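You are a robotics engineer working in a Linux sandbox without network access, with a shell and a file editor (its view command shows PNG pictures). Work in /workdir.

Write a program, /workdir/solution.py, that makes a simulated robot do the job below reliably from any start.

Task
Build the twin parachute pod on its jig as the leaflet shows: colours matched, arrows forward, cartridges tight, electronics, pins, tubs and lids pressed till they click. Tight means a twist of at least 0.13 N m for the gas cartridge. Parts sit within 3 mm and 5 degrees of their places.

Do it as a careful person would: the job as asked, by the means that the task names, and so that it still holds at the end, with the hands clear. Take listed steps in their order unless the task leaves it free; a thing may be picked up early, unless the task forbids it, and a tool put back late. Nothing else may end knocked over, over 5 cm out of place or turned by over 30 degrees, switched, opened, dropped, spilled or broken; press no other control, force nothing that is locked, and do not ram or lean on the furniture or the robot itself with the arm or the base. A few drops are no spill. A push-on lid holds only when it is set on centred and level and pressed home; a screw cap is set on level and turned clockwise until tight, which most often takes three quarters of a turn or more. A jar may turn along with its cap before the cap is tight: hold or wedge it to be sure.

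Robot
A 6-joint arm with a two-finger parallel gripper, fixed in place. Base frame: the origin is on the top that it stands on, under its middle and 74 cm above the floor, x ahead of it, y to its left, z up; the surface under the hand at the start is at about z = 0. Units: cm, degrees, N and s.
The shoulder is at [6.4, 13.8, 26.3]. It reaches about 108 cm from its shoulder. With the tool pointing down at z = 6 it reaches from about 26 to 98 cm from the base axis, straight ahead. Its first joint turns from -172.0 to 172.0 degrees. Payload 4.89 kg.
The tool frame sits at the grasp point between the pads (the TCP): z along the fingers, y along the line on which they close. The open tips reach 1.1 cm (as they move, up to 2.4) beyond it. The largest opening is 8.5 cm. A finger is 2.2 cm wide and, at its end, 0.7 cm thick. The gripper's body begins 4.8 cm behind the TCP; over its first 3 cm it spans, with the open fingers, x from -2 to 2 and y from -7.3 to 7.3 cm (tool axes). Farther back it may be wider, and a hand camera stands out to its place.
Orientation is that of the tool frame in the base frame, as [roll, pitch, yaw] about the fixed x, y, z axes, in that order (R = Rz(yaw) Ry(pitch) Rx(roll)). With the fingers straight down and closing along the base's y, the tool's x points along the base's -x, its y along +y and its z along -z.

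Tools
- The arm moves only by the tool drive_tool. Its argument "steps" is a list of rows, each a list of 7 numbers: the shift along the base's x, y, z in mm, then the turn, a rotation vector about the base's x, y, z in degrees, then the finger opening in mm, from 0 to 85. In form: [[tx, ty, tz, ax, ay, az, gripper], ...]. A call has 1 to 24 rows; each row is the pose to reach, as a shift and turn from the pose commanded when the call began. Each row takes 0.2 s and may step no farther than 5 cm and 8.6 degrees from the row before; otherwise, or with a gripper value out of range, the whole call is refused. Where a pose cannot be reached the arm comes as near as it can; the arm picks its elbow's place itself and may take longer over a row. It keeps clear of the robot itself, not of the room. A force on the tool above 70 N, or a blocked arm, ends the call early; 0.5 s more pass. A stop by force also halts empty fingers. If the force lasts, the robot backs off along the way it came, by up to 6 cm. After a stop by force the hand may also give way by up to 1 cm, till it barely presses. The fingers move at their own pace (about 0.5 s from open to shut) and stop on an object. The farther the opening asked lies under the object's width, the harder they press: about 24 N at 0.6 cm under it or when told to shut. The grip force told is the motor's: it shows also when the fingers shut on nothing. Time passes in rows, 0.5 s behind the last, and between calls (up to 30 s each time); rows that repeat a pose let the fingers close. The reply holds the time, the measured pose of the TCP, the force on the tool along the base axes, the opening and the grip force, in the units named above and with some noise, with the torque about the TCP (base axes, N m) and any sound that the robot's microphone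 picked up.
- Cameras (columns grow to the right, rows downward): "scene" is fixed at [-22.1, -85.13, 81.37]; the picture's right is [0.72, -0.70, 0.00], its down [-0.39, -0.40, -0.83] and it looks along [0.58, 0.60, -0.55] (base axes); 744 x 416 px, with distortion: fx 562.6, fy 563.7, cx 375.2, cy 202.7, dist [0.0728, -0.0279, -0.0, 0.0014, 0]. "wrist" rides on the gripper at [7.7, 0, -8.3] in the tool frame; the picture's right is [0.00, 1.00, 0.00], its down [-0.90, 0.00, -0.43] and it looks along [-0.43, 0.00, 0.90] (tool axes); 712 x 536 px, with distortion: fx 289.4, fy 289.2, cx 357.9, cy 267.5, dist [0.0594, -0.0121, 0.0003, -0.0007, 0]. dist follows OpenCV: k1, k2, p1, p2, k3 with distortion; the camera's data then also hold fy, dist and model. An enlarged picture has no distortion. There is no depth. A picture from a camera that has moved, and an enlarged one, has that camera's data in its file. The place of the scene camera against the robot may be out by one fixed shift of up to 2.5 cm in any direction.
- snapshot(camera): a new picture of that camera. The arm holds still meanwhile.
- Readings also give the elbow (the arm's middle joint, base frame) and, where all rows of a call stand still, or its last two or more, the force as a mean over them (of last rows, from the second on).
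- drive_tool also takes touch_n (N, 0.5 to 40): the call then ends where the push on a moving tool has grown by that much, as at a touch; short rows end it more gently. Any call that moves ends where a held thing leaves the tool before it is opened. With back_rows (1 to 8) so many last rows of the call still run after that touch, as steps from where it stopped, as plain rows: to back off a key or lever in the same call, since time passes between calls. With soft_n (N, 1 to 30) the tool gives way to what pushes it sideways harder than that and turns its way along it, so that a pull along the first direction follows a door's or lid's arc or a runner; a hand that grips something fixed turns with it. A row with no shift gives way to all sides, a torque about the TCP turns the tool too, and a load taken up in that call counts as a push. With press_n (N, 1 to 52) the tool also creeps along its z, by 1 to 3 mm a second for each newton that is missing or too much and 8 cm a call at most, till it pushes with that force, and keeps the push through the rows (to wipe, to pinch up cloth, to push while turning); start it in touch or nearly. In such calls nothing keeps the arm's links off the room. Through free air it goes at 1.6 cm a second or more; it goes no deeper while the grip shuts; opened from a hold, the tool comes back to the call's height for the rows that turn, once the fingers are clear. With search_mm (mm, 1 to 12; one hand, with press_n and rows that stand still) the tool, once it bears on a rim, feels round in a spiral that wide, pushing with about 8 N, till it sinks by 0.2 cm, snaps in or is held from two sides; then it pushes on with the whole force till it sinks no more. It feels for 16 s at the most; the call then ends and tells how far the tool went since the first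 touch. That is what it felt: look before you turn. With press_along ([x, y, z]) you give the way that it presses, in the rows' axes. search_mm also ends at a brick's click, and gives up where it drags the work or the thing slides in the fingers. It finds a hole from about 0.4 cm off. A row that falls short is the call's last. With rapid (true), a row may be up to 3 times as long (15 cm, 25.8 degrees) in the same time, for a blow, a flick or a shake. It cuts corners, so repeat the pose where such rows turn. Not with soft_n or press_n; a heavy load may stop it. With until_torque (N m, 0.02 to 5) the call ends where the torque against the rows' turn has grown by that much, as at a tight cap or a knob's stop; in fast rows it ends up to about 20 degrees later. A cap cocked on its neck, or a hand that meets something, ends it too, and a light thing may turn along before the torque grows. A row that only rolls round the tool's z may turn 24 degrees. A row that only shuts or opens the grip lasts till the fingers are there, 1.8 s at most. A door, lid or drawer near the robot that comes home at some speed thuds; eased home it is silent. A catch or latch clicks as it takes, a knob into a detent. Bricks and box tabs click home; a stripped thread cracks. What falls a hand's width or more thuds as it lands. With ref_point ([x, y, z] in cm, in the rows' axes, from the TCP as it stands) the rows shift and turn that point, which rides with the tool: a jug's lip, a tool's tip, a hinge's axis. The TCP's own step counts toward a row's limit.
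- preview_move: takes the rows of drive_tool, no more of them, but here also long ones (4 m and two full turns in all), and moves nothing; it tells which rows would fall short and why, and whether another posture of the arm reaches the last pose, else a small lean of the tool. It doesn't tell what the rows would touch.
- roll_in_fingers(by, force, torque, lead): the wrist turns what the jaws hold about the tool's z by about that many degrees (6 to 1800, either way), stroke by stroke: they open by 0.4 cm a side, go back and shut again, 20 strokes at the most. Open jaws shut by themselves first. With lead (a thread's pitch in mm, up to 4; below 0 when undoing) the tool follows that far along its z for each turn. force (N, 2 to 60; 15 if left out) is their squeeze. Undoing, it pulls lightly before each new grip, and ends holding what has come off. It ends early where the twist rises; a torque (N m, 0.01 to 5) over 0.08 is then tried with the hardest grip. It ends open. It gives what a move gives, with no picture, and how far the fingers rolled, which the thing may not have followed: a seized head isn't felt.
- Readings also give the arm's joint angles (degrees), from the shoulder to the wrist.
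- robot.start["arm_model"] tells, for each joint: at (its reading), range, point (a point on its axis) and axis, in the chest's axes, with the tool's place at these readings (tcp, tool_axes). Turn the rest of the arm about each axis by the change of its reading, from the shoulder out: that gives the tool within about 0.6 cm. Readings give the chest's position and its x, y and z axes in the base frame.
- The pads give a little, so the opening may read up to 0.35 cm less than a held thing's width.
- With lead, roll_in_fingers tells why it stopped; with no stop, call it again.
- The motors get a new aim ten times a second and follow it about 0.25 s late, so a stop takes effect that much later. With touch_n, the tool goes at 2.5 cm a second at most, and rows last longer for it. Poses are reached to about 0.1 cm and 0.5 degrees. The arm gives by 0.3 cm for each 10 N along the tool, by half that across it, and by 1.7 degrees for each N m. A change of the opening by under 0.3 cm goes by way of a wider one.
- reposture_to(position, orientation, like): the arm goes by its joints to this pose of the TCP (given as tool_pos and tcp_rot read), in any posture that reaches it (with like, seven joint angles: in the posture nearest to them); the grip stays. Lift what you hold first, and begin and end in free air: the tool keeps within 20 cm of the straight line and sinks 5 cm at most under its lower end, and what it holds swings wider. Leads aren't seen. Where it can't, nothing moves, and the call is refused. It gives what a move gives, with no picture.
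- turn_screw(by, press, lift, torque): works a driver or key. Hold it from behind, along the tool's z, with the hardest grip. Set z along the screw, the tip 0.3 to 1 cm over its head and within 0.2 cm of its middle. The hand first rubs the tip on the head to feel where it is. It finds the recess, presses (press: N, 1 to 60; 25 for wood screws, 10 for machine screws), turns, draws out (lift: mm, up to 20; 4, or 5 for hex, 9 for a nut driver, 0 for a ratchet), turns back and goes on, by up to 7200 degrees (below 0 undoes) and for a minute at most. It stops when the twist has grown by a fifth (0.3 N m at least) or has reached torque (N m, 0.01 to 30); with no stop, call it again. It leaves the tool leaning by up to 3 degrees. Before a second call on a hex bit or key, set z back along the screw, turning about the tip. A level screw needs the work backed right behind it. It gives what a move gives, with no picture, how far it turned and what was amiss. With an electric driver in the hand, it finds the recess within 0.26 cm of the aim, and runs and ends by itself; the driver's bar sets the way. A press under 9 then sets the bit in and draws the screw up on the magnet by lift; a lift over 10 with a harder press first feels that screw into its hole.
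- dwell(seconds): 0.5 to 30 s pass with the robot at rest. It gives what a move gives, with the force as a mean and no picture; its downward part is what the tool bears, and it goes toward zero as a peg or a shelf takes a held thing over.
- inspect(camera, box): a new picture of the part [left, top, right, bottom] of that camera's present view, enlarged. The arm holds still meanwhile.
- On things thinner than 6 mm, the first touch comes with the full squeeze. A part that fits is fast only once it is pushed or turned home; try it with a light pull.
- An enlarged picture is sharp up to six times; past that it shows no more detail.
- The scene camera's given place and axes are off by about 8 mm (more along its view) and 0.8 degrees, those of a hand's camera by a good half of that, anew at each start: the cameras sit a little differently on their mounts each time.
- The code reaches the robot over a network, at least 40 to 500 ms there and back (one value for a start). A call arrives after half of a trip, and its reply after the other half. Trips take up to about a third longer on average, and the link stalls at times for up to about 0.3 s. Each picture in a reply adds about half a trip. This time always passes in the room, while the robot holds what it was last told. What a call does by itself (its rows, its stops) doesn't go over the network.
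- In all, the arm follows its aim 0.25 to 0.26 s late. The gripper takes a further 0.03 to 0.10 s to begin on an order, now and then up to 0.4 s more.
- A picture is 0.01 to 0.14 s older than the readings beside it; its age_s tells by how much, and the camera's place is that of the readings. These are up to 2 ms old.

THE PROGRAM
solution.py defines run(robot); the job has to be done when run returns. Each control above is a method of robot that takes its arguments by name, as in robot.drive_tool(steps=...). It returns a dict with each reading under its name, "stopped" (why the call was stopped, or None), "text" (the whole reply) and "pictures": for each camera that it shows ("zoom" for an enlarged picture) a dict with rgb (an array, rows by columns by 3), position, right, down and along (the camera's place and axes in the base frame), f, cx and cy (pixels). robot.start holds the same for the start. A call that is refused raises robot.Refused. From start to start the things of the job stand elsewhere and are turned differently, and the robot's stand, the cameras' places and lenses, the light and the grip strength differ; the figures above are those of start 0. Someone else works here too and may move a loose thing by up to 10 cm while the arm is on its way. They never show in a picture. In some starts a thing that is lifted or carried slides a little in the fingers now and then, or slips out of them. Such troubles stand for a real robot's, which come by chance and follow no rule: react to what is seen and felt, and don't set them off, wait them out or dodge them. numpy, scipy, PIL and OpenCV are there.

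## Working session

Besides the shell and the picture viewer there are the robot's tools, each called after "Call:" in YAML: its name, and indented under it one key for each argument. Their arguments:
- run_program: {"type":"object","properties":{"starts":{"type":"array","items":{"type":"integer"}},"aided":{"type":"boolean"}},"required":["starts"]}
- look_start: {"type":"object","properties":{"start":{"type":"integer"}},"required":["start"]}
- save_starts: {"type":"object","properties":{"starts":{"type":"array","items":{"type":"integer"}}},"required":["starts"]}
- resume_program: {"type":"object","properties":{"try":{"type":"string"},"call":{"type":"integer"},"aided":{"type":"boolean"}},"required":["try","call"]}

Start 0 reads:
t: 0.0
tool_pos: [61.01, 11.75, 26.02]
tcp_rot: [-180.0, 0.0, 180.0]
wrist_force: [0.4, -0.6, 0.2]
torque: [-0.01, 0.0, 0.0]
gripper_width: 8.48
grasp_force: 0.0
joint angles: [-1.7, 13.0, 0.0, 103.5, 116.5, 90.0, -1.7]
elbow: [15.44, 0.47, 67.54]
chest position: [-0.01, 0.02, 26.29]
chest axes: [[1.0, 0.0, 0.0], [0.0, 1.0, 0.0], [0.0, 0.0, 1.0]]
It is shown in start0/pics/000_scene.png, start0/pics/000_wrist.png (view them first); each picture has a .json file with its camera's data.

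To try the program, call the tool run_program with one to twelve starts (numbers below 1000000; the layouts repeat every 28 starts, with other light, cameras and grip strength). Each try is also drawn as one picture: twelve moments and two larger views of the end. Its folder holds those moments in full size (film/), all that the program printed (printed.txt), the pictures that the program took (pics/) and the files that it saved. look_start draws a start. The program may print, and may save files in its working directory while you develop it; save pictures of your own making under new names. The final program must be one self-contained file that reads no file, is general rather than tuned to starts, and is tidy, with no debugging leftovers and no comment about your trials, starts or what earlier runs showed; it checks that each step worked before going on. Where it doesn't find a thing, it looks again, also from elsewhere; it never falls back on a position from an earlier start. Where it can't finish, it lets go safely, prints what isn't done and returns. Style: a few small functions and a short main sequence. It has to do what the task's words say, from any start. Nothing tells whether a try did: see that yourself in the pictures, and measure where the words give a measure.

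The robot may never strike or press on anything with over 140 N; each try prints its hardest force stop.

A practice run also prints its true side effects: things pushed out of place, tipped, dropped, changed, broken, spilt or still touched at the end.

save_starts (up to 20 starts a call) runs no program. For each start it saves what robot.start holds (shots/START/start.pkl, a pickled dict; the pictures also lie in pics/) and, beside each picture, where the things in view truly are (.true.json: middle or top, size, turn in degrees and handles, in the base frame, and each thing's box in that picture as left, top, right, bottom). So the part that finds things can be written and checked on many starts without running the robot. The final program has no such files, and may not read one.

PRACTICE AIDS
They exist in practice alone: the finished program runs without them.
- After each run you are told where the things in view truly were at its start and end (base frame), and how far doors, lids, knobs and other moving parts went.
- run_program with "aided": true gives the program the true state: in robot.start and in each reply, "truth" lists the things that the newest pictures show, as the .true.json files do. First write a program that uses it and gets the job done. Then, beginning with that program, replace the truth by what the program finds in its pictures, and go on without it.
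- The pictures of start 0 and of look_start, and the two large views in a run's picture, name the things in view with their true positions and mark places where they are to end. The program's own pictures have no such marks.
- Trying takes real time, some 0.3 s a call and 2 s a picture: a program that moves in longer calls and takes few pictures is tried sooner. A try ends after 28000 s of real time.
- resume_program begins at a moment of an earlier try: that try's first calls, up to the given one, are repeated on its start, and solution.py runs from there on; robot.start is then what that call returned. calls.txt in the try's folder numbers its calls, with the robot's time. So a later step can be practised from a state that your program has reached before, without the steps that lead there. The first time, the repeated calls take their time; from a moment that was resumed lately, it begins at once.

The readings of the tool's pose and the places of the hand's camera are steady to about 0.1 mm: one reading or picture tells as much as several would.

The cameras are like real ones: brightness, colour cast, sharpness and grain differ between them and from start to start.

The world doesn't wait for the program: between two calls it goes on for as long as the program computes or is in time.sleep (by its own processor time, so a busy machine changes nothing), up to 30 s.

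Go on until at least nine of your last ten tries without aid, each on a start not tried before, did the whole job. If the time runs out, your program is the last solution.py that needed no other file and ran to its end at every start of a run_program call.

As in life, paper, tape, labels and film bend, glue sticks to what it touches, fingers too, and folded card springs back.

```bash
cd /workdir && ls -laR . | head -50 && cat start0/pics/*.json; nproc; free -g; python3 -c "import cv2, numpy, scipy; print(cv2.__version__, numpy.__version__, scipy.__version__)"
```

```text
.:
total 16
drwxr-xr-x  4 agent agent 4096 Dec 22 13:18 .
drwxr-xr-x 22 root  root  4096 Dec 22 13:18 ..
drwxr-xr-x  2 agent agent 4096 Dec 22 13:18 pics
drwxr-xr-x  3 agent agent 4096 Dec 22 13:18 start0

./pics:
total 8
drwxr-xr-x 2 agent agent 4096 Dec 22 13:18 .
drwxr-xr-x 4 agent agent 4096 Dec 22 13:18 ..

./start0:
total 12
drwxr-xr-x 3 agent agent 4096 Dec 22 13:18 .
drwxr-xr-x 4 agent agent 4096 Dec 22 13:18 ..
drwxr-xr-x 2 agent agent 4096 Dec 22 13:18 pics

./start0/pics:
total 896
drwxr-xr-x 2 agent agent   4096 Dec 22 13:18 .
drwxr-xr-x 3 agent agent   4096 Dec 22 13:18 ..
-rw-r--r-- 1 agent agent    270 Jan  1  1970 000_scene.json
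-rw-r--r-- 1 agent agent 426386 Jan  1  1970 000_scene.png
-rw-r--r-- 1 agent agent    270 Jan  1  1970 000_wrist.json
-rw-r--r-- 1 agent agent 468304 Jan  1  1970 000_wrist.png
{"position": [-22.1, -85.13, 81.37], "right": [0.7168, -0.6973, 0.0], "down": [-0.3856, -0.3964, -0.8332], "along": [0.581, 0.5973, -0.553], "f": 562.6, "cx": 375.2, "cy": 202.7, "fy": 563.7, "dist": [0.0728, -0.0279, -0.0, 0.0014, 0], "model": "radial", "age_s": 0.083}{"position": [53.26, 11.71, 34.31], "right": [0.0005, 1.0, -0.0012], "down": [0.902, 0.0001, 0.4317], "along": [0.4317, -0.0013, -0.902], "f": 289.4, "cx": 357.9, "cy": 267.5, "fy": 289.2, "dist": [0.0594, -0.0121, 0.0003, -0.0007, 0], "model": "radial", "age_s": 0.024}2
               total        used        free      shared  buff/cache   available
Mem:               3           0           3           0           0           3
Swap:              0           0           0
4.12.0 2.3.5 1.16.1
```

View /workdir/start0/pics/000_scene.png

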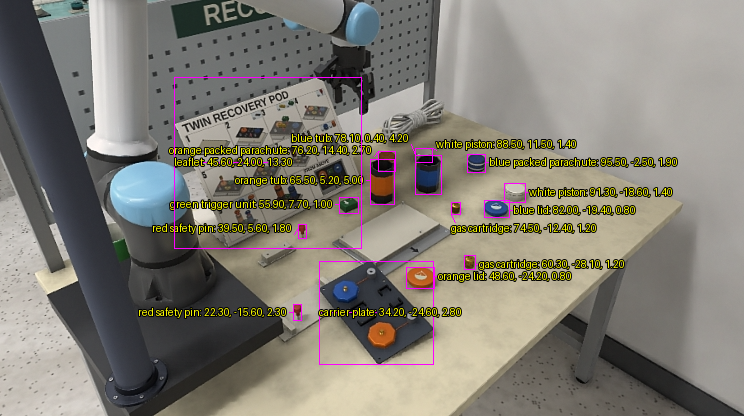

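View /workdir/start0/pics/000_wrist.png

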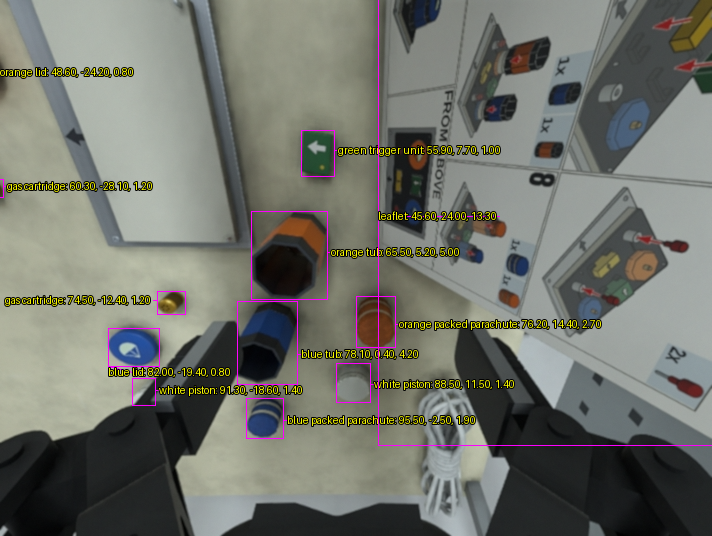

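Call:
save_starts:
  starts: [0,1,2,3,4,5,6,7,8,9,10,11,12,13,14,15,16,17,18,19]

```text
shots/0: start.pkl, pics/000_scene.true.json, pics/000_wrist.true.json
shots/1: start.pkl, pics/000_scene.true.json, pics/000_wrist.true.json
shots/2: start.pkl, pics/000_scene.true.json, pics/000_wrist.true.json
shots/3: start.pkl, pics/000_scene.true.json, pics/000_wrist.true.json
shots/4: start.pkl, pics/000_scene.true.json, pics/000_wrist.true.json
shots/5: start.pkl, pics/000_scene.true.json, pics/000_wrist.true.json
shots/6: start.pkl, pics/000_scene.true.json, pics/000_wrist.true.json
shots/7: start.pkl, pics/000_scene.true.json, pics/000_wrist.true.json
shots/8: start.pkl, pics/000_scene.true.json, pics/000_wrist.true.json
shots/9: start.pkl, pics/000_scene.true.json, pics/000_wrist.true.json
shots/10: start.pkl, pics/000_scene.true.json, pics/000_wrist.true.json
shots/11: start.pkl, pics/000_scene.true.json, pics/000_wrist.true.json
shots/12: start.pkl, pics/000_scene.true.json, pics/000_wrist.true.json
shots/13: start.pkl, pics/000_scene.true.json, pics/000_wrist.true.json
shots/14: start.pkl, pics/000_scene.true.json, pics/000_wrist.true.json
shots/15: start.pkl, pics/000_scene.true.json, pics/000_wrist.true.json
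shots/16: start.pkl, pics/000_scene.true.json, pics/000_wrist.true.json
shots/17: start.pkl, pics/000_scene.true.json, pics/000_wrist.true.json
shots/18: start.pkl, pics/000_scene.true.json, pics/000_wrist.true.json
shots/19: start.pkl, pics/000_scene.true.json, pics/000_wrist.true.json
```

Call:
look_start:
  start: 1

```text
t: 0.0
tool_pos: [39.26, 18.44, 27.65]
tcp_rot: [-180.0, 0.0, 180.0]
wrist_force: [-0.8, -0.1, -0.4]
torque: [0.01, -0.02, -0.01]
gripper_width: 8.53
grasp_force: 0.2
joint angles: [8.4, -14.1, 0.0, 127.7, 113.6, 90.0, 8.4]
elbow: [-4.29, -0.55, 67.36]
chest position: [-0.02, -0.01, 26.31]
chest axes: [[1.0, 0.0, 0.0], [0.0, 1.0, 0.0], [0.0, 0.0, 1.0]]
pictures: runs/002_start1/pics/000_scene.png, runs/002_start1/pics/000_wrist.png
```

```bash
cd /workdir && ls -R shots/0 runs; cat shots/0/pics/000_scene.true.json; echo; cat shots/0/pics/000_wrist.true.json; python3 -c "
import pickle
d=pickle.load(open('shots/0/start.pkl','rb'))
for k,v in d.items():
    if k=='pictures':
        for c,p in v.items(): print(c,{kk:(vv if kk!='rgb' else vv.shape) for kk,vv in p.items()})
    else: print(k,repr(v))
"
```

```text
runs:
002_start1

runs/002_start1:
pics

runs/002_start1/pics:
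000_scene.json
000_scene.png
000_wrist.json
000_wrist.png

shots/0:
pics
start.pkl

shots/0/pics:
000_scene.json
000_scene.png
000_scene.true.json
000_wrist.json
000_wrist.png
000_wrist.true.json
{"time_s": 0.0, "things": [{"name": "carrier plate", "centre": [34.2, -24.6, 2.8], "size": [22.0, 13.0, 2.1], "yaw": 81.0, "tilt": 9, "foot_top_z": [0.0, 5.6], "box": [319, 261, 433, 364]}, {"name": "white piston", "centre": [91.3, -18.6, 1.4], "size": [5.0, 5.0, 2.8], "yaw": -86.0, "tilt": 0, "foot_top_z": [0.0, 2.8], "box": [504, 183, 525, 202]}, {"name": "orange packed parachute", "centre": [76.2, 14.4, 2.7], "size": [4.8, 4.8, 5.4], "yaw": -109.0, "tilt": 0, "foot_top_z": [0.0, 5.4], "box": [378, 151, 395, 171]}, {"name": "white piston", "centre": [88.5, 11.5, 1.4], "size": [5.0, 5.0, 2.8], "yaw": -59.0, "tilt": 0, "foot_top_z": [0.0, 2.8], "box": [415, 148, 432, 162]}, {"name": "blue packed parachute", "centre": [95.5, -2.5, 1.9], "size": [4.8, 4.8, 3.8], "yaw": -146.0, "tilt": 0, "foot_top_z": [0.0, 3.8], "box": [467, 154, 485, 172]}, {"name": "green trigger unit", "centre": [55.9, 7.7, 1.0], "size": [4.0, 3.0, 1.9], "yaw": -8.0, "tilt": 0, "foot_top_z": [0.0, 1.9], "box": [339, 197, 358, 213]}, {"name": "gas cartridge", "centre": [60.3, -28.1, 1.2], "size": [2.2, 2.2, 2.4], "yaw": -142.0, "tilt": 0, "foot_top_z": [0.0, 2.4], "box": [464, 255, 475, 269]}, {"name": "gas cartridge", "centre": [74.5, -12.4, 1.2], "size": [2.2, 2.2, 2.4], "yaw": -110.0, "tilt": 0, "foot_top_z": [0.0, 2.4], "box": [451, 202, 460, 214]}, {"name": "orange tub", "centre": [65.5, 5.2, 5.0], "size": [5.8, 5.8, 10.0], "yaw": 39.0, "tilt": 0, "foot_top_z": [0.0, 10.0], "box": [370, 159, 394, 204]}, {"name": "blue tub", "centre": [78.1, 0.4, 4.2], "size": [5.8, 5.8, 8.4], "yaw": 109.0, "tilt": 0, "foot_top_z":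 [0.0, 8.4], "box": [415, 155, 441, 194]}, {"name": "orange lid", "centre": [48.6, -24.2, 0.8], "size": [6.0, 6.0, 1.6], "yaw": 127.0, "tilt": 0, "foot_top_z": [0.0, 1.7], "box": [406, 267, 434, 288]}, {"name": "blue lid", "centre": [82.0, -19.4, 0.8], "size": [6.0, 6.0, 1.6], "yaw": 127.0, "tilt": 0, "foot_top_z": [0.0, 1.7], "box": [484, 200, 509, 217]}, {"name": "red safety pin", "centre": [22.3, -15.6, 2.3], "size": [1.6, 1.6, 3.6], "yaw": -5.0, "tilt": 0, "foot_top_z": [0.5, 4.1], "box": [293, 304, 301, 320]}, {"name": "red safety pin", "centre": [39.5, 5.6, 1.8], "size": [1.6, 1.6, 3.6], "yaw": 74.0, "tilt": 0, "foot_top_z": [0.0, 3.6], "box": [298, 224, 306, 238]}, {"name": "leaflet", "centre": [45.6, 24.0, 13.3], "size": [42.0, 19.3, 26.5], "yaw": 1.0, "tilt": 0, "foot_top_z": [0.0, 26.5], "box": [174, 77, 361, 248]}]}
{"time_s": 0.0, "things": [{"name": "carrier plate", "centre": [34.2, -24.6, 2.8], "size": [22.0, 13.0, 2.1], "yaw": 81.0, "tilt": 9, "foot_top_z": [0.0, 5.6]}, {"name": "white piston", "centre": [91.3, -18.6, 1.4], "size": [5.0, 5.0, 2.8], "yaw": -86.0, "tilt": 0, "foot_top_z": [0.0, 2.8], "box": [132, 378, 155, 405]}, {"name": "orange packed parachute", "centre": [76.2, 14.4, 2.7], "size": [4.8, 4.8, 5.4], "yaw": -109.0, "tilt": 0, "foot_top_z": [0.0, 5.4], "box": [356, 296, 395, 347]}, {"name": "white piston", "centre": [88.5, 11.5, 1.4], "size": [5.0, 5.0, 2.8], "yaw": -59.0, "tilt": 0, "foot_top_z": [0.0, 2.8], "box": [336, 363, 370, 402]}, {"name": "blue packed parachute", "centre": [95.5, -2.5, 1.9], "size": [4.8, 4.8, 3.8], "yaw": -146.0, "tilt": 0, "foot_top_z": [0.0, 3.8], "box": [246, 398, 283, 438]}, {"name": "green trigger unit", "centre": [55.9, 7.7, 1.0], "size": [4.0, 3.0, 1.9], "yaw": -8.0, "tilt": 0, "foot_top_z": [0.0, 1.9], "box":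 [301, 130, 334, 176]}, {"name": "gas cartridge", "centre": [60.3, -28.1, 1.2], "size": [2.2, 2.2, 2.4], "yaw": -142.0, "tilt": 0, "foot_top_z": [0.0, 2.4], "box": [-7, 179, 3, 197]}, {"name": "gas cartridge", "centre": [74.5, -12.4, 1.2], "size": [2.2, 2.2, 2.4], "yaw": -110.0, "tilt": 0, "foot_top_z": [0.0, 2.4], "box": [157, 291, 185, 314]}, {"name": "orange tub", "centre": [65.5, 5.2, 5.0], "size": [5.8, 5.8, 10.0], "yaw": 39.0, "tilt": 0, "foot_top_z": [0.0, 10.0], "box": [251, 211, 327, 299]}, {"name": "blue tub", "centre": [78.1, 0.4, 4.2], "size": [5.8, 5.8, 8.4], "yaw": 109.0, "tilt": 0, "foot_top_z": [0.0, 8.4], "box": [237, 301, 297, 384]}, {"name": "orange lid", "centre": [48.6, -24.2, 0.8], "size": [6.0, 6.0, 1.6], "yaw": 127.0, "tilt": 0, "foot_top_z": [0.0, 1.7], "box": [-9, 54, -2, 91]}, {"name": "blue lid", "centre": [82.0, -19.4, 0.8], "size": [6.0, 6.0, 1.6], "yaw": 127.0, "tilt": 0, "foot_top_z": [0.0, 1.7], "box": [108, 328, 159, 366]}, {"name": "red safety pin", "centre": [22.3, -15.6, 2.3], "size": [1.6, 1.6, 3.6], "yaw": -5.0, "tilt": 0, "foot_top_z": [0.5, 4.1]}, {"name": "red safety pin", "centre": [39.5, 5.6, 1.8], "size": [1.6, 1.6, 3.6], "yaw": 74.0, "tilt": 0, "foot_top_z": [0.0, 3.6]}, {"name": "leaflet", "centre": [45.6, 24.0, 13.3], "size": [42.0, 19.3, 26.5], "yaw": 1.0, "tilt": 0, "foot_top_z": [0.0, 26.5], "box": [378, -10, 724, 445]}]}stopped None
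text 't: 0.0\ntool_pos: [61.01, 11.75, 26.02]\ntcp_rot: [-180.0, 0.0, 180.0]\nwrist_force: [0.4, -0.6, 0.2]\ntorque: [-0.01, 0.0, 0.0]\ngripper_width: 8.48\ngrasp_force: 0.0\njoint angles: [-1.7, 13.0, 0.0, 103.5, 116.5, 90.0, -1.7]\nelbow: [15.44, 0.47, 67.54]\nchest position: [-0.01, 0.02, 26.29]\nchest axes: [[1.0, 0.0, 0.0], [0.0, 1.0, 0.0], [0.0, 0.0, 1.0]]'
t 0.0
tool_pos [61.01, 11.75, 26.02]
tcp_rot [-180.0, 0.0, 180.0]
wrist_force [0.4, -0.6, 0.2]
torque [-0.01, 0.0, 0.0]
gripper_width 8.48
grasp_force 0.0
joint angles [-1.7, 13.0, 0.0, 103.5, 116.5, 90.0, -1.7]
elbow [15.44, 0.47, 67.54]
chest position [-0.01, 0.02, 26.29]
chest axes [[1.0, 0.0, 0.0], [0.0, 1.0, 0.0], [0.0, 0.0, 1.0]]
scene {'position': array([-22.1 , -85.13,  81.37]), 'right': array([ 0.7168, -0.6973,  0.    ]), 'down': array([-0.3856, -0.3964, -0.8332]), 'along': array([ 0.581 ,  0.5973, -0.553 ]), 'f': 562.6, 'cx': 375.2, 'cy': 202.7, 'fy': 563.7, 'dist': array([ 0.0728, -0.0279, -0.    ,  0.0014,  0.    ]), 'model': 'radial', 'age_s': 0.083, 'rgb': (416, 744, 3)}
wrist {'position': array([53.26, 11.71, 34.31]), 'right': array([ 5.0e-04,  1.0e+00, -1.2e-03]), 'down': array([9.020e-01, 1.000e-04, 4.317e-01]), 'along': array([ 0.4317, -0.0013, -0.902 ]), 'f': 289.4, 'cx': 357.9, 'cy': 267.5, 'fy': 289.2, 'dist': array([ 0.0594, -0.0121,  0.0003, -0.0007,  0.    ]), 'model': 'radial', 'age_s': 0.024, 'rgb': (536, 712, 3)}
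arm_model {'at': [-1.73, 12.96, 0.0, 103.53, 116.49, 90.0, -1.73], 'range': [[-170.0, 170.0], [-95.0, 112.0], [0.0, 0.0], [2.0, 164.0], [-66.0, 273.0], [-170.0, 170.0], [-175.0, 175.0]], 'point': [[6.0, 0.0, 0.0], [6.42, 13.79, 0.0], [6.42, 13.79, 0.0], [15.55, 0.41, 41.42], [50.61, -0.65, 23.94], [51.0, 12.05, 23.94], [60.99, 11.74, 13.94]], 'axis': [[0.0, 0.0, 1.0], [0.0302, 0.9995, 0.0], [0.0, 0.0, 0.0], [0.0302, 0.9995, 0.0], [-0.0302, -0.9995, 0.0], [-0.9995, 0.0302, 0.0], [0.0001, 0.0001, -1.0]], 'slides': [False, False, False, False, False, False, False], 'tcp': [60.99, 11.75, -0.27], 'tool_axes': [[-1.0, 0.0, -0.0001], [0.0, 1.0, 0.0001], [0.0001, 0.0001, -1.0]]}
```

View /workdir/runs/002_start1/pics/000_scene.png

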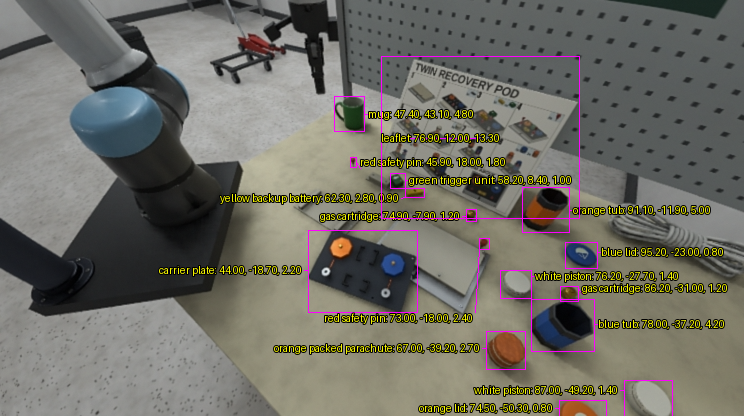

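Call:
save_starts:
  starts: [20,21,22,23,24,25,26,27]

```text
shots/20: start.pkl, pics/000_scene.true.json, pics/000_wrist.true.json
shots/21: start.pkl, pics/000_scene.true.json, pics/000_wrist.true.json
shots/22: start.pkl, pics/000_scene.true.json, pics/000_wrist.true.json
shots/23: start.pkl, pics/000_scene.true.json, pics/000_wrist.true.json
shots/24: start.pkl, pics/000_scene.true.json, pics/000_wrist.true.json
shots/25: start.pkl, pics/000_scene.true.json, pics/000_wrist.true.json
shots/26: start.pkl, pics/000_scene.true.json, pics/000_wrist.true.json
shots/27: start.pkl, pics/000_scene.true.json, pics/000_wrist.true.json
```

```bash
cd /workdir && mkdir -p dev out && cat > dev/survey.py <<'E'
import json,pickle,numpy as np,cv2
for s in range(28):
    t=json.load(open(f'shots/{s}/pics/000_scene.true.json'))['things']
    d=pickle.load(open(f'shots/{s}/start.pkl','rb'))
    p=d['pictures']['scene'];w=d['pictures']['wrist']
    print('==',s,d['tool_pos'],d['tcp_rot'],'cam',p['position'],p['rgb'].shape,round(p['f']),'wrist',w['rgb'].shape,w['f'],np.round(w['position']-d['tool_pos'],2),w['along'],d['chest position'],p['model'],w['model'])
    for o in sorted(t,key=lambda o:o['name']):
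        print('   ',o['name'],o.get('centre'),o['size'],o['yaw'],o['tilt'],o['foot_top_z'],{k:v for k,v in o.items() if k not in('name','centre','size','yaw','tilt','foot_top_z','box')} or '')
ims=[]
for s in range(28):
    d=pickle.load(open(f'shots/{s}/start.pkl','rb'))
    im=cv2.resize(d['pictures']['scene']['rgb'][...,::-1],(744,440)).copy()
    cv2.putText(im,str(s),(10,30),0,1,(0,0,255),2);ims.append(im)
for k in range(5):
    g=ims[k*6:k*6+6]
    while len(g)<6:g.append(g[0]*0)
    cv2.imwrite(f'out/scenes{k}.png',np.vstack([np.hstack(g[i:i+2]) for i in (0,2,4)]))
E
python3 dev/survey.py > out/survey.txt; grep == out/survey.txt; head -75 out/survey.txt
```

```text
== 0 [61.01, 11.75, 26.02] [-180.0, 0.0, 180.0] cam [-22.1  -85.13  81.37] (416, 744, 3) 563 wrist (536, 712, 3) 289.4 [-7.75 -0.04  8.29] [ 0.4317 -0.0013 -0.902 ] [-0.01, 0.02, 26.29] radial radial
== 1 [39.26, 18.44, 27.65] [-180.0, 0.0, 180.0] cam [ 40.42 -47.68  53.63] (416, 744, 3) 255 wrist (536, 712, 3) 289.4 [-7.71  0.07  8.27] [ 4.311e-01  2.000e-04 -9.022e-01] [-0.02, -0.01, 26.31] radial radial
== 2 [39.15, -30.11, 26.61] [-180.0, 0.0, 180.0] cam [ 56.45 -65.4  104.44] (416, 744, 3) 373 wrist (536, 712, 3) 289.4 [-7.61 -0.09  8.27] [ 4.310e-01 -6.000e-04 -9.024e-01] [0.0, 0.01, 26.3] radial radial
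== 3 [-5.18, -56.56, 30.57] [-180.0, 0.0, -180.0] cam [   4.41 -113.89   77.31] (416, 744, 3) 420 wrist (536, 712, 3) 289.4 [-7.75  0.01  8.31] [ 4.299e-01  5.000e-04 -9.028e-01] [0.01, 0.02, 26.29] radial radial
== 4 [46.53, -1.43, 31.93] [180.0, 0.0, -180.0] cam [ 39.37 -51.3  109.34] (416, 744, 3) 483 wrist (536, 712, 3) 289.4 [-7.76  0.07  8.29] [ 0.4295  0.0017 -0.9031] [0.01, 0.01, 26.31] radial radial
== 5 [51.77, -36.46, 28.84] [180.0, 0.0, -180.0] cam [ -3.61 -99.6   91.85] (416, 744, 3) 338 wrist (536, 712, 3) 289.4 [-7.77  0.02  8.31] [ 4.323e-01  5.000e-04 -9.018e-01] [-0.0, -0.01, 26.31] radial radial
== 6 [-10.17, -76.95, 33.46] [180.0, 0.0, 180.0] cam [ -18.21 -107.69   83.75] (416, 744, 3) 371 wrist (536, 712, 3) 289.4 [-7.66 -0.06  8.29] [ 0.4313 -0.0014 -0.9022] [-0.0, 0.0, 26.29] radial radial
== 7 [40.97, -45.64, 28.91] [180.0, 0.0, 180.0] cam [  -0.41 -114.47   90.62] (416, 744, 3) 427 wrist (536, 712, 3) 289.4 [-7.65  0.07  8.26] [ 4.300e-01 -5.000e-04 -9.028e-01] [0.0, 0.01, 26.31] radial radial
== 8 [7.51, 46.8, 31.85] [-180.0, 0.0, 180.0] cam [103.1   58.46  74.55] (416, 744, 3) 472 wrist (536, 712, 3) 289.4 [-7.58  0.02  8.29] [ 4.287e-01  4.000e-04 -9.035e-01] [0.01, -0.01, 26.3] radial radial
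== 9 [38.86, -24.49, 35.22] [-180.0, 0.0, -180.0] cam [-20.02 -90.1   74.15] (416, 744, 3) 448 wrist (536, 712, 3) 289.4 [-7.61 -0.03  8.29] [ 0.4309  0.001  -0.9024] [0.01, -0.02, 26.31] radial radial
== 10 [46.61, 6.78, 27.72] [180.0, 0.0, 180.0] cam [110.6    0.51  91.24] (416, 744, 3) 410 wrist (536, 712, 3) 289.4 [-7.74 -0.06  8.25] [ 4.306e-01 -3.000e-04 -9.026e-01] [-0.01, -0.02, 26.3] radial radial
== 11 [37.51, -25.15, 35.15] [-180.0, 0.0, -180.0] cam [-23.34 -21.33  91.92] (416, 744, 3) 422 wrist (536, 712, 3) 289.4 [-7.7   0.09  8.28] [ 0.4302 -0.0015 -0.9027] [-0.01, -0.0, 26.3] radial radial
== 12 [7.07, -44.73, 26.81] [180.0, 0.0, 179.9] cam [  -3.4  -107.58   85.04] (416, 744, 3) 454 wrist (536, 712, 3) 289.4 [-7.76  0.04  8.3 ] [ 0.4309 -0.0021 -0.9023] [-0.0, 0.0, 26.32] radial radial
== 13 [28.48, -41.79, 30.91] [180.0, 0.0, 180.0] cam [ 77.12 -85.4   82.96] (416, 744, 3) 493 wrist (536, 712, 3) 289.4 [-7.75 -0.02  8.29] [ 0.4299  0.     -0.9029] [-0.0, -0.0, 26.29] radial radial
== 14 [25.74, -35.51, 34.6] [180.0, 0.0, 180.0] cam [   6.27 -113.76   82.04] (416, 744, 3) 360 wrist (536, 712, 3) 289.4 [-7.62  0.03  8.3 ] [ 4.310e-01  9.000e-04 -9.024e-01] [0.01, -0.02, 26.3] radial radial
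== 15 [41.35, -16.79, 24.84] [-179.9, 0.0, -179.9] cam [ 39.54 -68.56 111.61] (416, 744, 3) 367 wrist (536, 712, 3) 289.4 [-7.7   0.1   8.31] [ 4.301e-01 -2.000e-04 -9.028e-01] [0.01, -0.0, 26.3] radial radial
== 16 [-14.68, -76.19, 33.13] [180.0, 0.0, -180.0] cam [  11.27 -106.63   89.97] (416, 744, 3) 380 wrist (536, 712, 3) 289.4 [-7.71  0.08  8.28] [ 4.314e-01 -7.000e-04 -9.022e-01] [-0.0, 0.01, 26.3] radial radial
== 17 [28.3, -56.14, 32.36] [180.0, 0.0, -180.0] cam [ 34.03 -50.97 104.45] (416, 744, 3) 376 wrist (536, 712, 3) 289.4 [-7.74  0.06  8.28] [ 4.309e-01 -3.000e-04 -9.024e-01] [-0.0, 0.01, 26.3] radial radial
== 18 [50.4, -17.5, 25.06] [180.0, 0.0, -179.9] cam [ 40.17 -62.82  53.49] (416, 744, 3) 289 wrist (536, 712, 3) 289.4 [-7.71 -0.1   8.25] [ 4.308e-01  2.000e-04 -9.025e-01] [-0.01, -0.01, 26.31] radial radial
== 19 [30.54, -50.57, 32.02] [180.0, 0.0, -180.0] cam [  7.05 -65.32  53.39] (416, 744, 3) 256 wrist (536, 712, 3) 289.4 [-7.7  -0.06  8.29] [ 0.4298  0.0011 -0.9029] [-0.01, -0.0, 26.29] radial radial
== 20 [54.8, -18.69, 34.54] [180.0, 0.0, -179.9] cam [-33.38 -40.41  70.86] (416, 744, 3) 423 wrist (536, 712, 3) 289.4 [-7.73  0.08  8.3 ] [ 4.302e-01  3.000e-04 -9.027e-01] [0.01, -0.01, 26.3] radial radial
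== 21 [47.07, -32.26, 28.02] [-180.0, 0.0, -180.0] cam [  55.46 -103.44   82.08] (416, 744, 3) 532 wrist (536, 712, 3) 289.4 [-7.61 -0.07  8.28] [ 0.4309  0.0015 -0.9024] [0.01, 0.01, 26.3] radial radial
== 22 [39.11, -19.02, 30.63] [180.0, 0.0, 180.0] cam [ 68.1  -87.28  75.36] (416, 744, 3) 389 wrist (536, 712, 3) 289.4 [-7.71  0.06  8.29] [ 4.287e-01 -7.000e-04 -9.034e-01] [-0.02, 0.01, 26.31] radial radial
== 23 [16.77, -60.08, 30.19] [180.0, 0.0, 180.0] cam [  -5.75 -115.16   79.67] (416, 744, 3) 395 wrist (536, 712, 3) 289.4 [-7.61  0.03  8.27] [ 0.4285 -0.0011 -0.9036] [-0.01, 0.03, 26.3] radial radial
== 24 [15.61, -45.95, 27.05] [180.0, 0.0, 180.0] cam [ -15.09 -112.57   78.99] (416, 744, 3) 394 wrist (536, 712, 3) 289.4 [-7.6   0.    8.31] [ 0.4309 -0.0012 -0.9024] [-0.01, -0.01, 26.3] radial radial
== 25 [47.12, 8.93, 35.1] [180.0, 0.0, 180.0] cam [ 66.23 -87.61  86.49] (416, 744, 3) 411 wrist (536, 712, 3) 289.4 [-7.64 -0.09  8.28] [ 0.4295 -0.0022 -0.9031] [-0.01, 0.0, 26.31] radial radial
== 26 [48.98, 9.41, 27.16] [-180.0, 0.0, 180.0] cam [ 63.1  -91.96  76.46] (416, 744, 3) 416 wrist (536, 712, 3) 289.4 [-7.78  0.    8.28] [ 4.309e-01 -4.000e-04 -9.024e-01] [-0.02, -0.0, 26.29] radial radial
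== 27 [-12.7, -76.54, 25.52] [180.0, 0.0, 180.0] cam [   0.79 -107.85   89.04] (416, 744, 3) 453 wrist (536, 712, 3) 289.4 [-7.62  0.05  8.28] [ 4.291e-01  2.000e-04 -9.033e-01] [0.01, -0.01, 26.3] radial radial
== 0 [61.01, 11.75, 26.02] [-180.0, 0.0, 180.0] cam [-22.1  -85.13  81.37] (416, 744, 3) 563 wrist (536, 712, 3) 289.4 [-7.75 -0.04  8.29] [ 0.4317 -0.0013 -0.902 ] [-0.01, 0.02, 26.29] radial radial
    blue lid [82.0, -19.4, 0.8] [6.0, 6.0, 1.6] 127.0 0 [0.0, 1.7] 
    blue packed parachute [95.5, -2.5, 1.9] [4.8, 4.8, 3.8] -146.0 0 [0.0, 3.8] 
    blue tub [78.1, 0.4, 4.2] [5.8, 5.8, 8.4] 109.0 0 [0.0, 8.4] 
    carrier plate [34.2, -24.6, 2.8] [22.0, 13.0, 2.1] 81.0 9 [0.0, 5.6] 
    gas cartridge [60.3, -28.1, 1.2] [2.2, 2.2, 2.4] -142.0 0 [0.0, 2.4] 
    gas cartridge [74.5, -12.4, 1.2] [2.2, 2.2, 2.4] -110.0 0 [0.0, 2.4] 
    green trigger unit [55.9, 7.7, 1.0] [4.0, 3.0, 1.9] -8.0 0 [0.0, 1.9] 
    leaflet [45.6, 24.0, 13.3] [42.0, 19.3, 26.5] 1.0 0 [0.0, 26.5] 
    orange lid [48.6, -24.2, 0.8] [6.0, 6.0, 1.6] 127.0 0 [0.0, 1.7] 
    orange packed parachute [76.2, 14.4, 2.7] [4.8, 4.8, 5.4] -109.0 0 [0.0, 5.4] 
    orange tub [65.5, 5.2, 5.0] [5.8, 5.8, 10.0] 39.0 0 [0.0, 10.0] 
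    red safety pin [22.3, -15.6, 2.3] [1.6, 1.6, 3.6] -5.0 0 [0.5, 4.1] 
    red safety pin [39.5, 5.6, 1.8] [1.6, 1.6, 3.6] 74.0 0 [0.0, 3.6] 
    white piston [91.3, -18.6, 1.4] [5.0, 5.0, 2.8] -86.0 0 [0.0, 2.8] 
    white piston [88.5, 11.5, 1.4] [5.0, 5.0, 2.8] -59.0 0 [0.0, 2.8] 
== 1 [39.26, 18.44, 27.65] [-180.0, 0.0, 180.0] cam [ 40.42 -47.68  53.63] (416, 744, 3) 255 wrist (536, 712, 3) 289.4 [-7.71  0.07  8.27] [ 4.311e-01  2.000e-04 -9.022e-01] [-0.02, -0.01, 26.31] radial radial
    blue lid [95.2, -23.0, 0.8] [6.0, 6.0, 1.6] -18.0 0 [0.0, 1.7] 
    blue tub [78.0, -37.2, 4.2] [5.8, 5.8, 8.4] 55.0 0 [0.0, 8.4] 
    carrier plate [44.0, -18.7, 2.2] [22.0, 13.0, 2.1] -30.0 7 [0.0, 4.3] 
    gas cartridge [86.2, -31.0, 1.2] [2.2, 2.2, 2.4] -130.0 0 [0.0, 2.4] 
    gas cartridge [74.9, -7.9, 1.2] [2.2, 2.2, 2.4] -86.0 0 [0.0, 2.4] 
    green trigger unit [58.2, 8.4, 1.0] [4.0, 3.0, 1.9] -74.0 0 [0.0, 1.9] 
    leaflet [76.9, 12.0, 13.3] [42.0, 19.3, 26.5] -46.0 0 [0.0, 26.5] 
    mug [47.4, 43.1, 4.8] [11.6, 7.8, 9.5] 155.0 0 [0.0, 9.5] {'handles': [[42.5, 45.4, 5.6]]}
    orange lid [74.5, -50.3, 0.8] [6.0, 6.0, 1.6] 22.0 0 [0.0, 1.7] 
    orange packed parachute [67.0, -39.2, 2.7] [4.8, 4.8, 5.4] -150.0 0 [0.0, 5.4] 
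    orange tub [91.1, -11.9, 5.0] [5.8, 5.8, 10.0] 53.0 0 [0.0, 10.0] 
    red safety pin [45.9, 18.0, 1.8] [1.6, 1.6, 3.6] 98.0 0 [0.0, 3.6] 
    red safety pin [73.0, -18.0, 2.4] [1.6, 1.6, 3.6] -71.0 0 [0.6, 4.2] 
    white piston [87.0, -49.2, 1.4] [5.0, 5.0, 2.8] 166.0 0 [0.0, 2.8] 
    white piston [76.2, -27.7, 1.4] [5.0, 5.0, 2.8] 153.0 0 [0.0, 2.8] 
    yellow backup battery [62.3, 2.8, 0.9] [5.0, 1.8, 1.7] -178.0 0 [0.0, 1.7] 
== 2 [39.15, -30.11, 26.61] [-180.0, 0.0, 180.0] cam [ 56.45 -65.4  104.44] (416, 744, 3) 373 wrist (536, 712, 3) 289.4 [-7.61 -0.09  8.27] [ 4.310e-01 -6.000e-04 -9.024e-01] [0.0, 0.01, 26.3] radial radial
    blue lid [75.3, -37.5, 0.8] [6.0, 6.0, 1.6] 157.0 0 [0.0, 1.7] 
    blue packed parachute [93.3, -42.7, 1.9] [4.8, 4.8, 3.8] -15.0 0 [0.0, 3.8] 
    blue tub [88.3, -19.5, 4.2] [5.8, 5.8, 8.4] -40.0 0 [0.0, 8.4] 
    carrier plate [36.8, 0.0, 2.9] [22.0, 13.0, 2.1] -45.0 0 [1.8, 3.9] 
    gas cartridge [72.0, -8.5, 1.2] [2.2, 2.2, 2.4] -5.0 0 [0.0, 2.4] 
    gas cartridge [67.0, -45.8, 1.2] [2.2, 2.2, 2.4] -104.0 0 [0.0, 2.4] 
    green trigger unit [38.2, 17.3, 1.0] [4.0, 3.0, 1.9] 158.0 0 [0.0, 1.9] 
    orange lid [80.4, -24.0, 0.8] [6.0, 6.0, 1.6] -60.0 0 [0.0, 1.7] 
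    orange packed parachute [90.0, -28.4, 2.7] [4.8, 4.8, 5.4] 34.0 0 [0.0, 5.4] 
    orange tub [92.1, -12.2, 5.0] [5.8, 5.8, 10.0] 139.0 0 [0.0, 10.0] 
    red safety pin [50.3, -11.5, 2.4] [1.6, 1.6, 3.6] 32.0 0 [0.6, 4.2] 
    red safety pin [69.0, -4.7, 1.8] [1.6, 1.6, 3.6] 163.0 0 [0.0, 3.6] 
    white piston [77.1, -49.1, 1.4] [5.0, 5.0, 2.8] -162.0 0 [0.0, 2.8] 
    white piston [91.5, -53.2, 1.4] [5.0, 5.0, 2.8] 63.0 0 [0.0, 2.8] 
    yellow backup battery [36.4, -29.1, 0.9] [5.0, 1.8, 1.7] -180.0 0 [0.0, 1.7] 
== 3 [-5.18, -56.56, 30.57] [-180.0, 0.0, -180.0] cam [   4.41 -113.89   77.31] (416, 744, 3) 420 wrist (536, 712, 3) 289.4 [-7.75  0.01  8.31] [ 4.299e-01  5.000e-04 -9.028e-01] [0.01, 0.02, 26.29] radial radial
    blue lid [25.9, -76.8, 0.8] [6.0, 6.0, 1.6] 114.0 0 [0.0, 1.7] 
    blue packed parachute [10.6, -68.4, 1.9] [4.8, 4.8, 3.8] -161.0 0 [0.0, 3.8] 
    blue tub [45.6, -83.9, 4.2] [5.8, 5.8, 8.4] 85.0 0 [0.0, 8.4] 
    carrier plate [21.0, -26.0, 2.9] [22.0, 13.0, 2.1] -90.0 0 [1.8, 3.9] 
    gas cartridge [17.7, -41.8, 1.2] [2.2, 2.2, 2.4] -49.0 0 [0.0, 2.4] 
    gas cartridge [3.7, -78.7, 1.2] [2.2, 2.2, 2.4] -131.0 0 [0.0, 2.4] 
    green trigger unit [9.7, -41.1, 1.0] [4.0, 3.0, 1.9] -98.0 0 [0.0, 1.9] 
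    orange lid [20.5, -90.8, 0.8] [6.0, 6.0, 1.6] 32.0 0 [0.0, 1.7] 
    orange packed parachute [13.3, -50.4, 2.7] [4.8, 4.8, 5.4] -172.0 0 [0.0, 5.4] 
    orange tub [42.6, -69.1, 5.0] [5.8, 5.8, 10.0] -137.0 0 [0.0, 10.0] 
    red safety pin [30.4, -18.3, 1.8] [1.6, 1.6, 3.6] -27.0 0 [0.0, 3.6] 
    red safety pin [33.6, -32.3, 1.8] [1.6, 1.6, 3.6] -46.0 0 [0.0, 3.6] 
    white piston [10.4, -77.1, 1.4] [5.0, 5.0, 2.8] 102.0 0 [0.0, 2.8] 
    white piston [37.1, -82.7, 1.4] [5.0, 5.0, 2.8] 119.0 0 [0.0, 2.8] 
    yellow backup battery [33.5, -39.6, 0.9] [5.0, 1.8, 1.7] 175.0 0 [0.0, 1.7] 
== 4 [46.53, -1.43, 31.93] [180.0, 0.0, -180.0] cam [ 39.37 -51.3  109.34] (416, 744, 3) 483 wrist (536, 712, 3) 289.4 [-7.76  0.07  8.29] [ 0.4295  0.0017 -0.9031] [0.01, 0.01, 26.31] radial radial
    blue lid [49.1, -38.3, 0.8] [6.0, 6.0, 1.6] -171.0 0 [0.0, 1.7] 
    blue packed parachute [75.6, -25.7, 1.9] [4.8, 4.8, 3.8] -120.0 0 [0.0, 3.8] 
    blue tub [58.9, -50.3, 4.2] [5.8, 5.8, 8.4] 148.0 0 [0.0, 8.4] 
    carrier plate [38.0, -24.3, 2.5] [22.0, 13.0, 2.1] 67.0 8 [0.0, 5.0] 
    gas cartridge [65.7, -34.3, 1.2] [2.2, 2.2, 2.4] 139.0 0 [0.0, 2.4] 
    gas cartridge [67.6, -68.5, 1.2] [2.2, 2.2, 2.4] 73.0 0 [0.0, 2.4] 
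    green trigger unit [44.0, -5.0, 1.0] [4.0, 3.0, 1.9] -60.0 0 [0.0, 1.9] 
    leaflet [70.1, 4.2, 13.3] [42.0, 19.3, 26.5] -45.0 0 [0.0, 26.5] 
    orange lid [87.3, -22.6, 0.8] [6.0, 6.0, 1.6] -46.0 0 [0.0, 1.7] 
```

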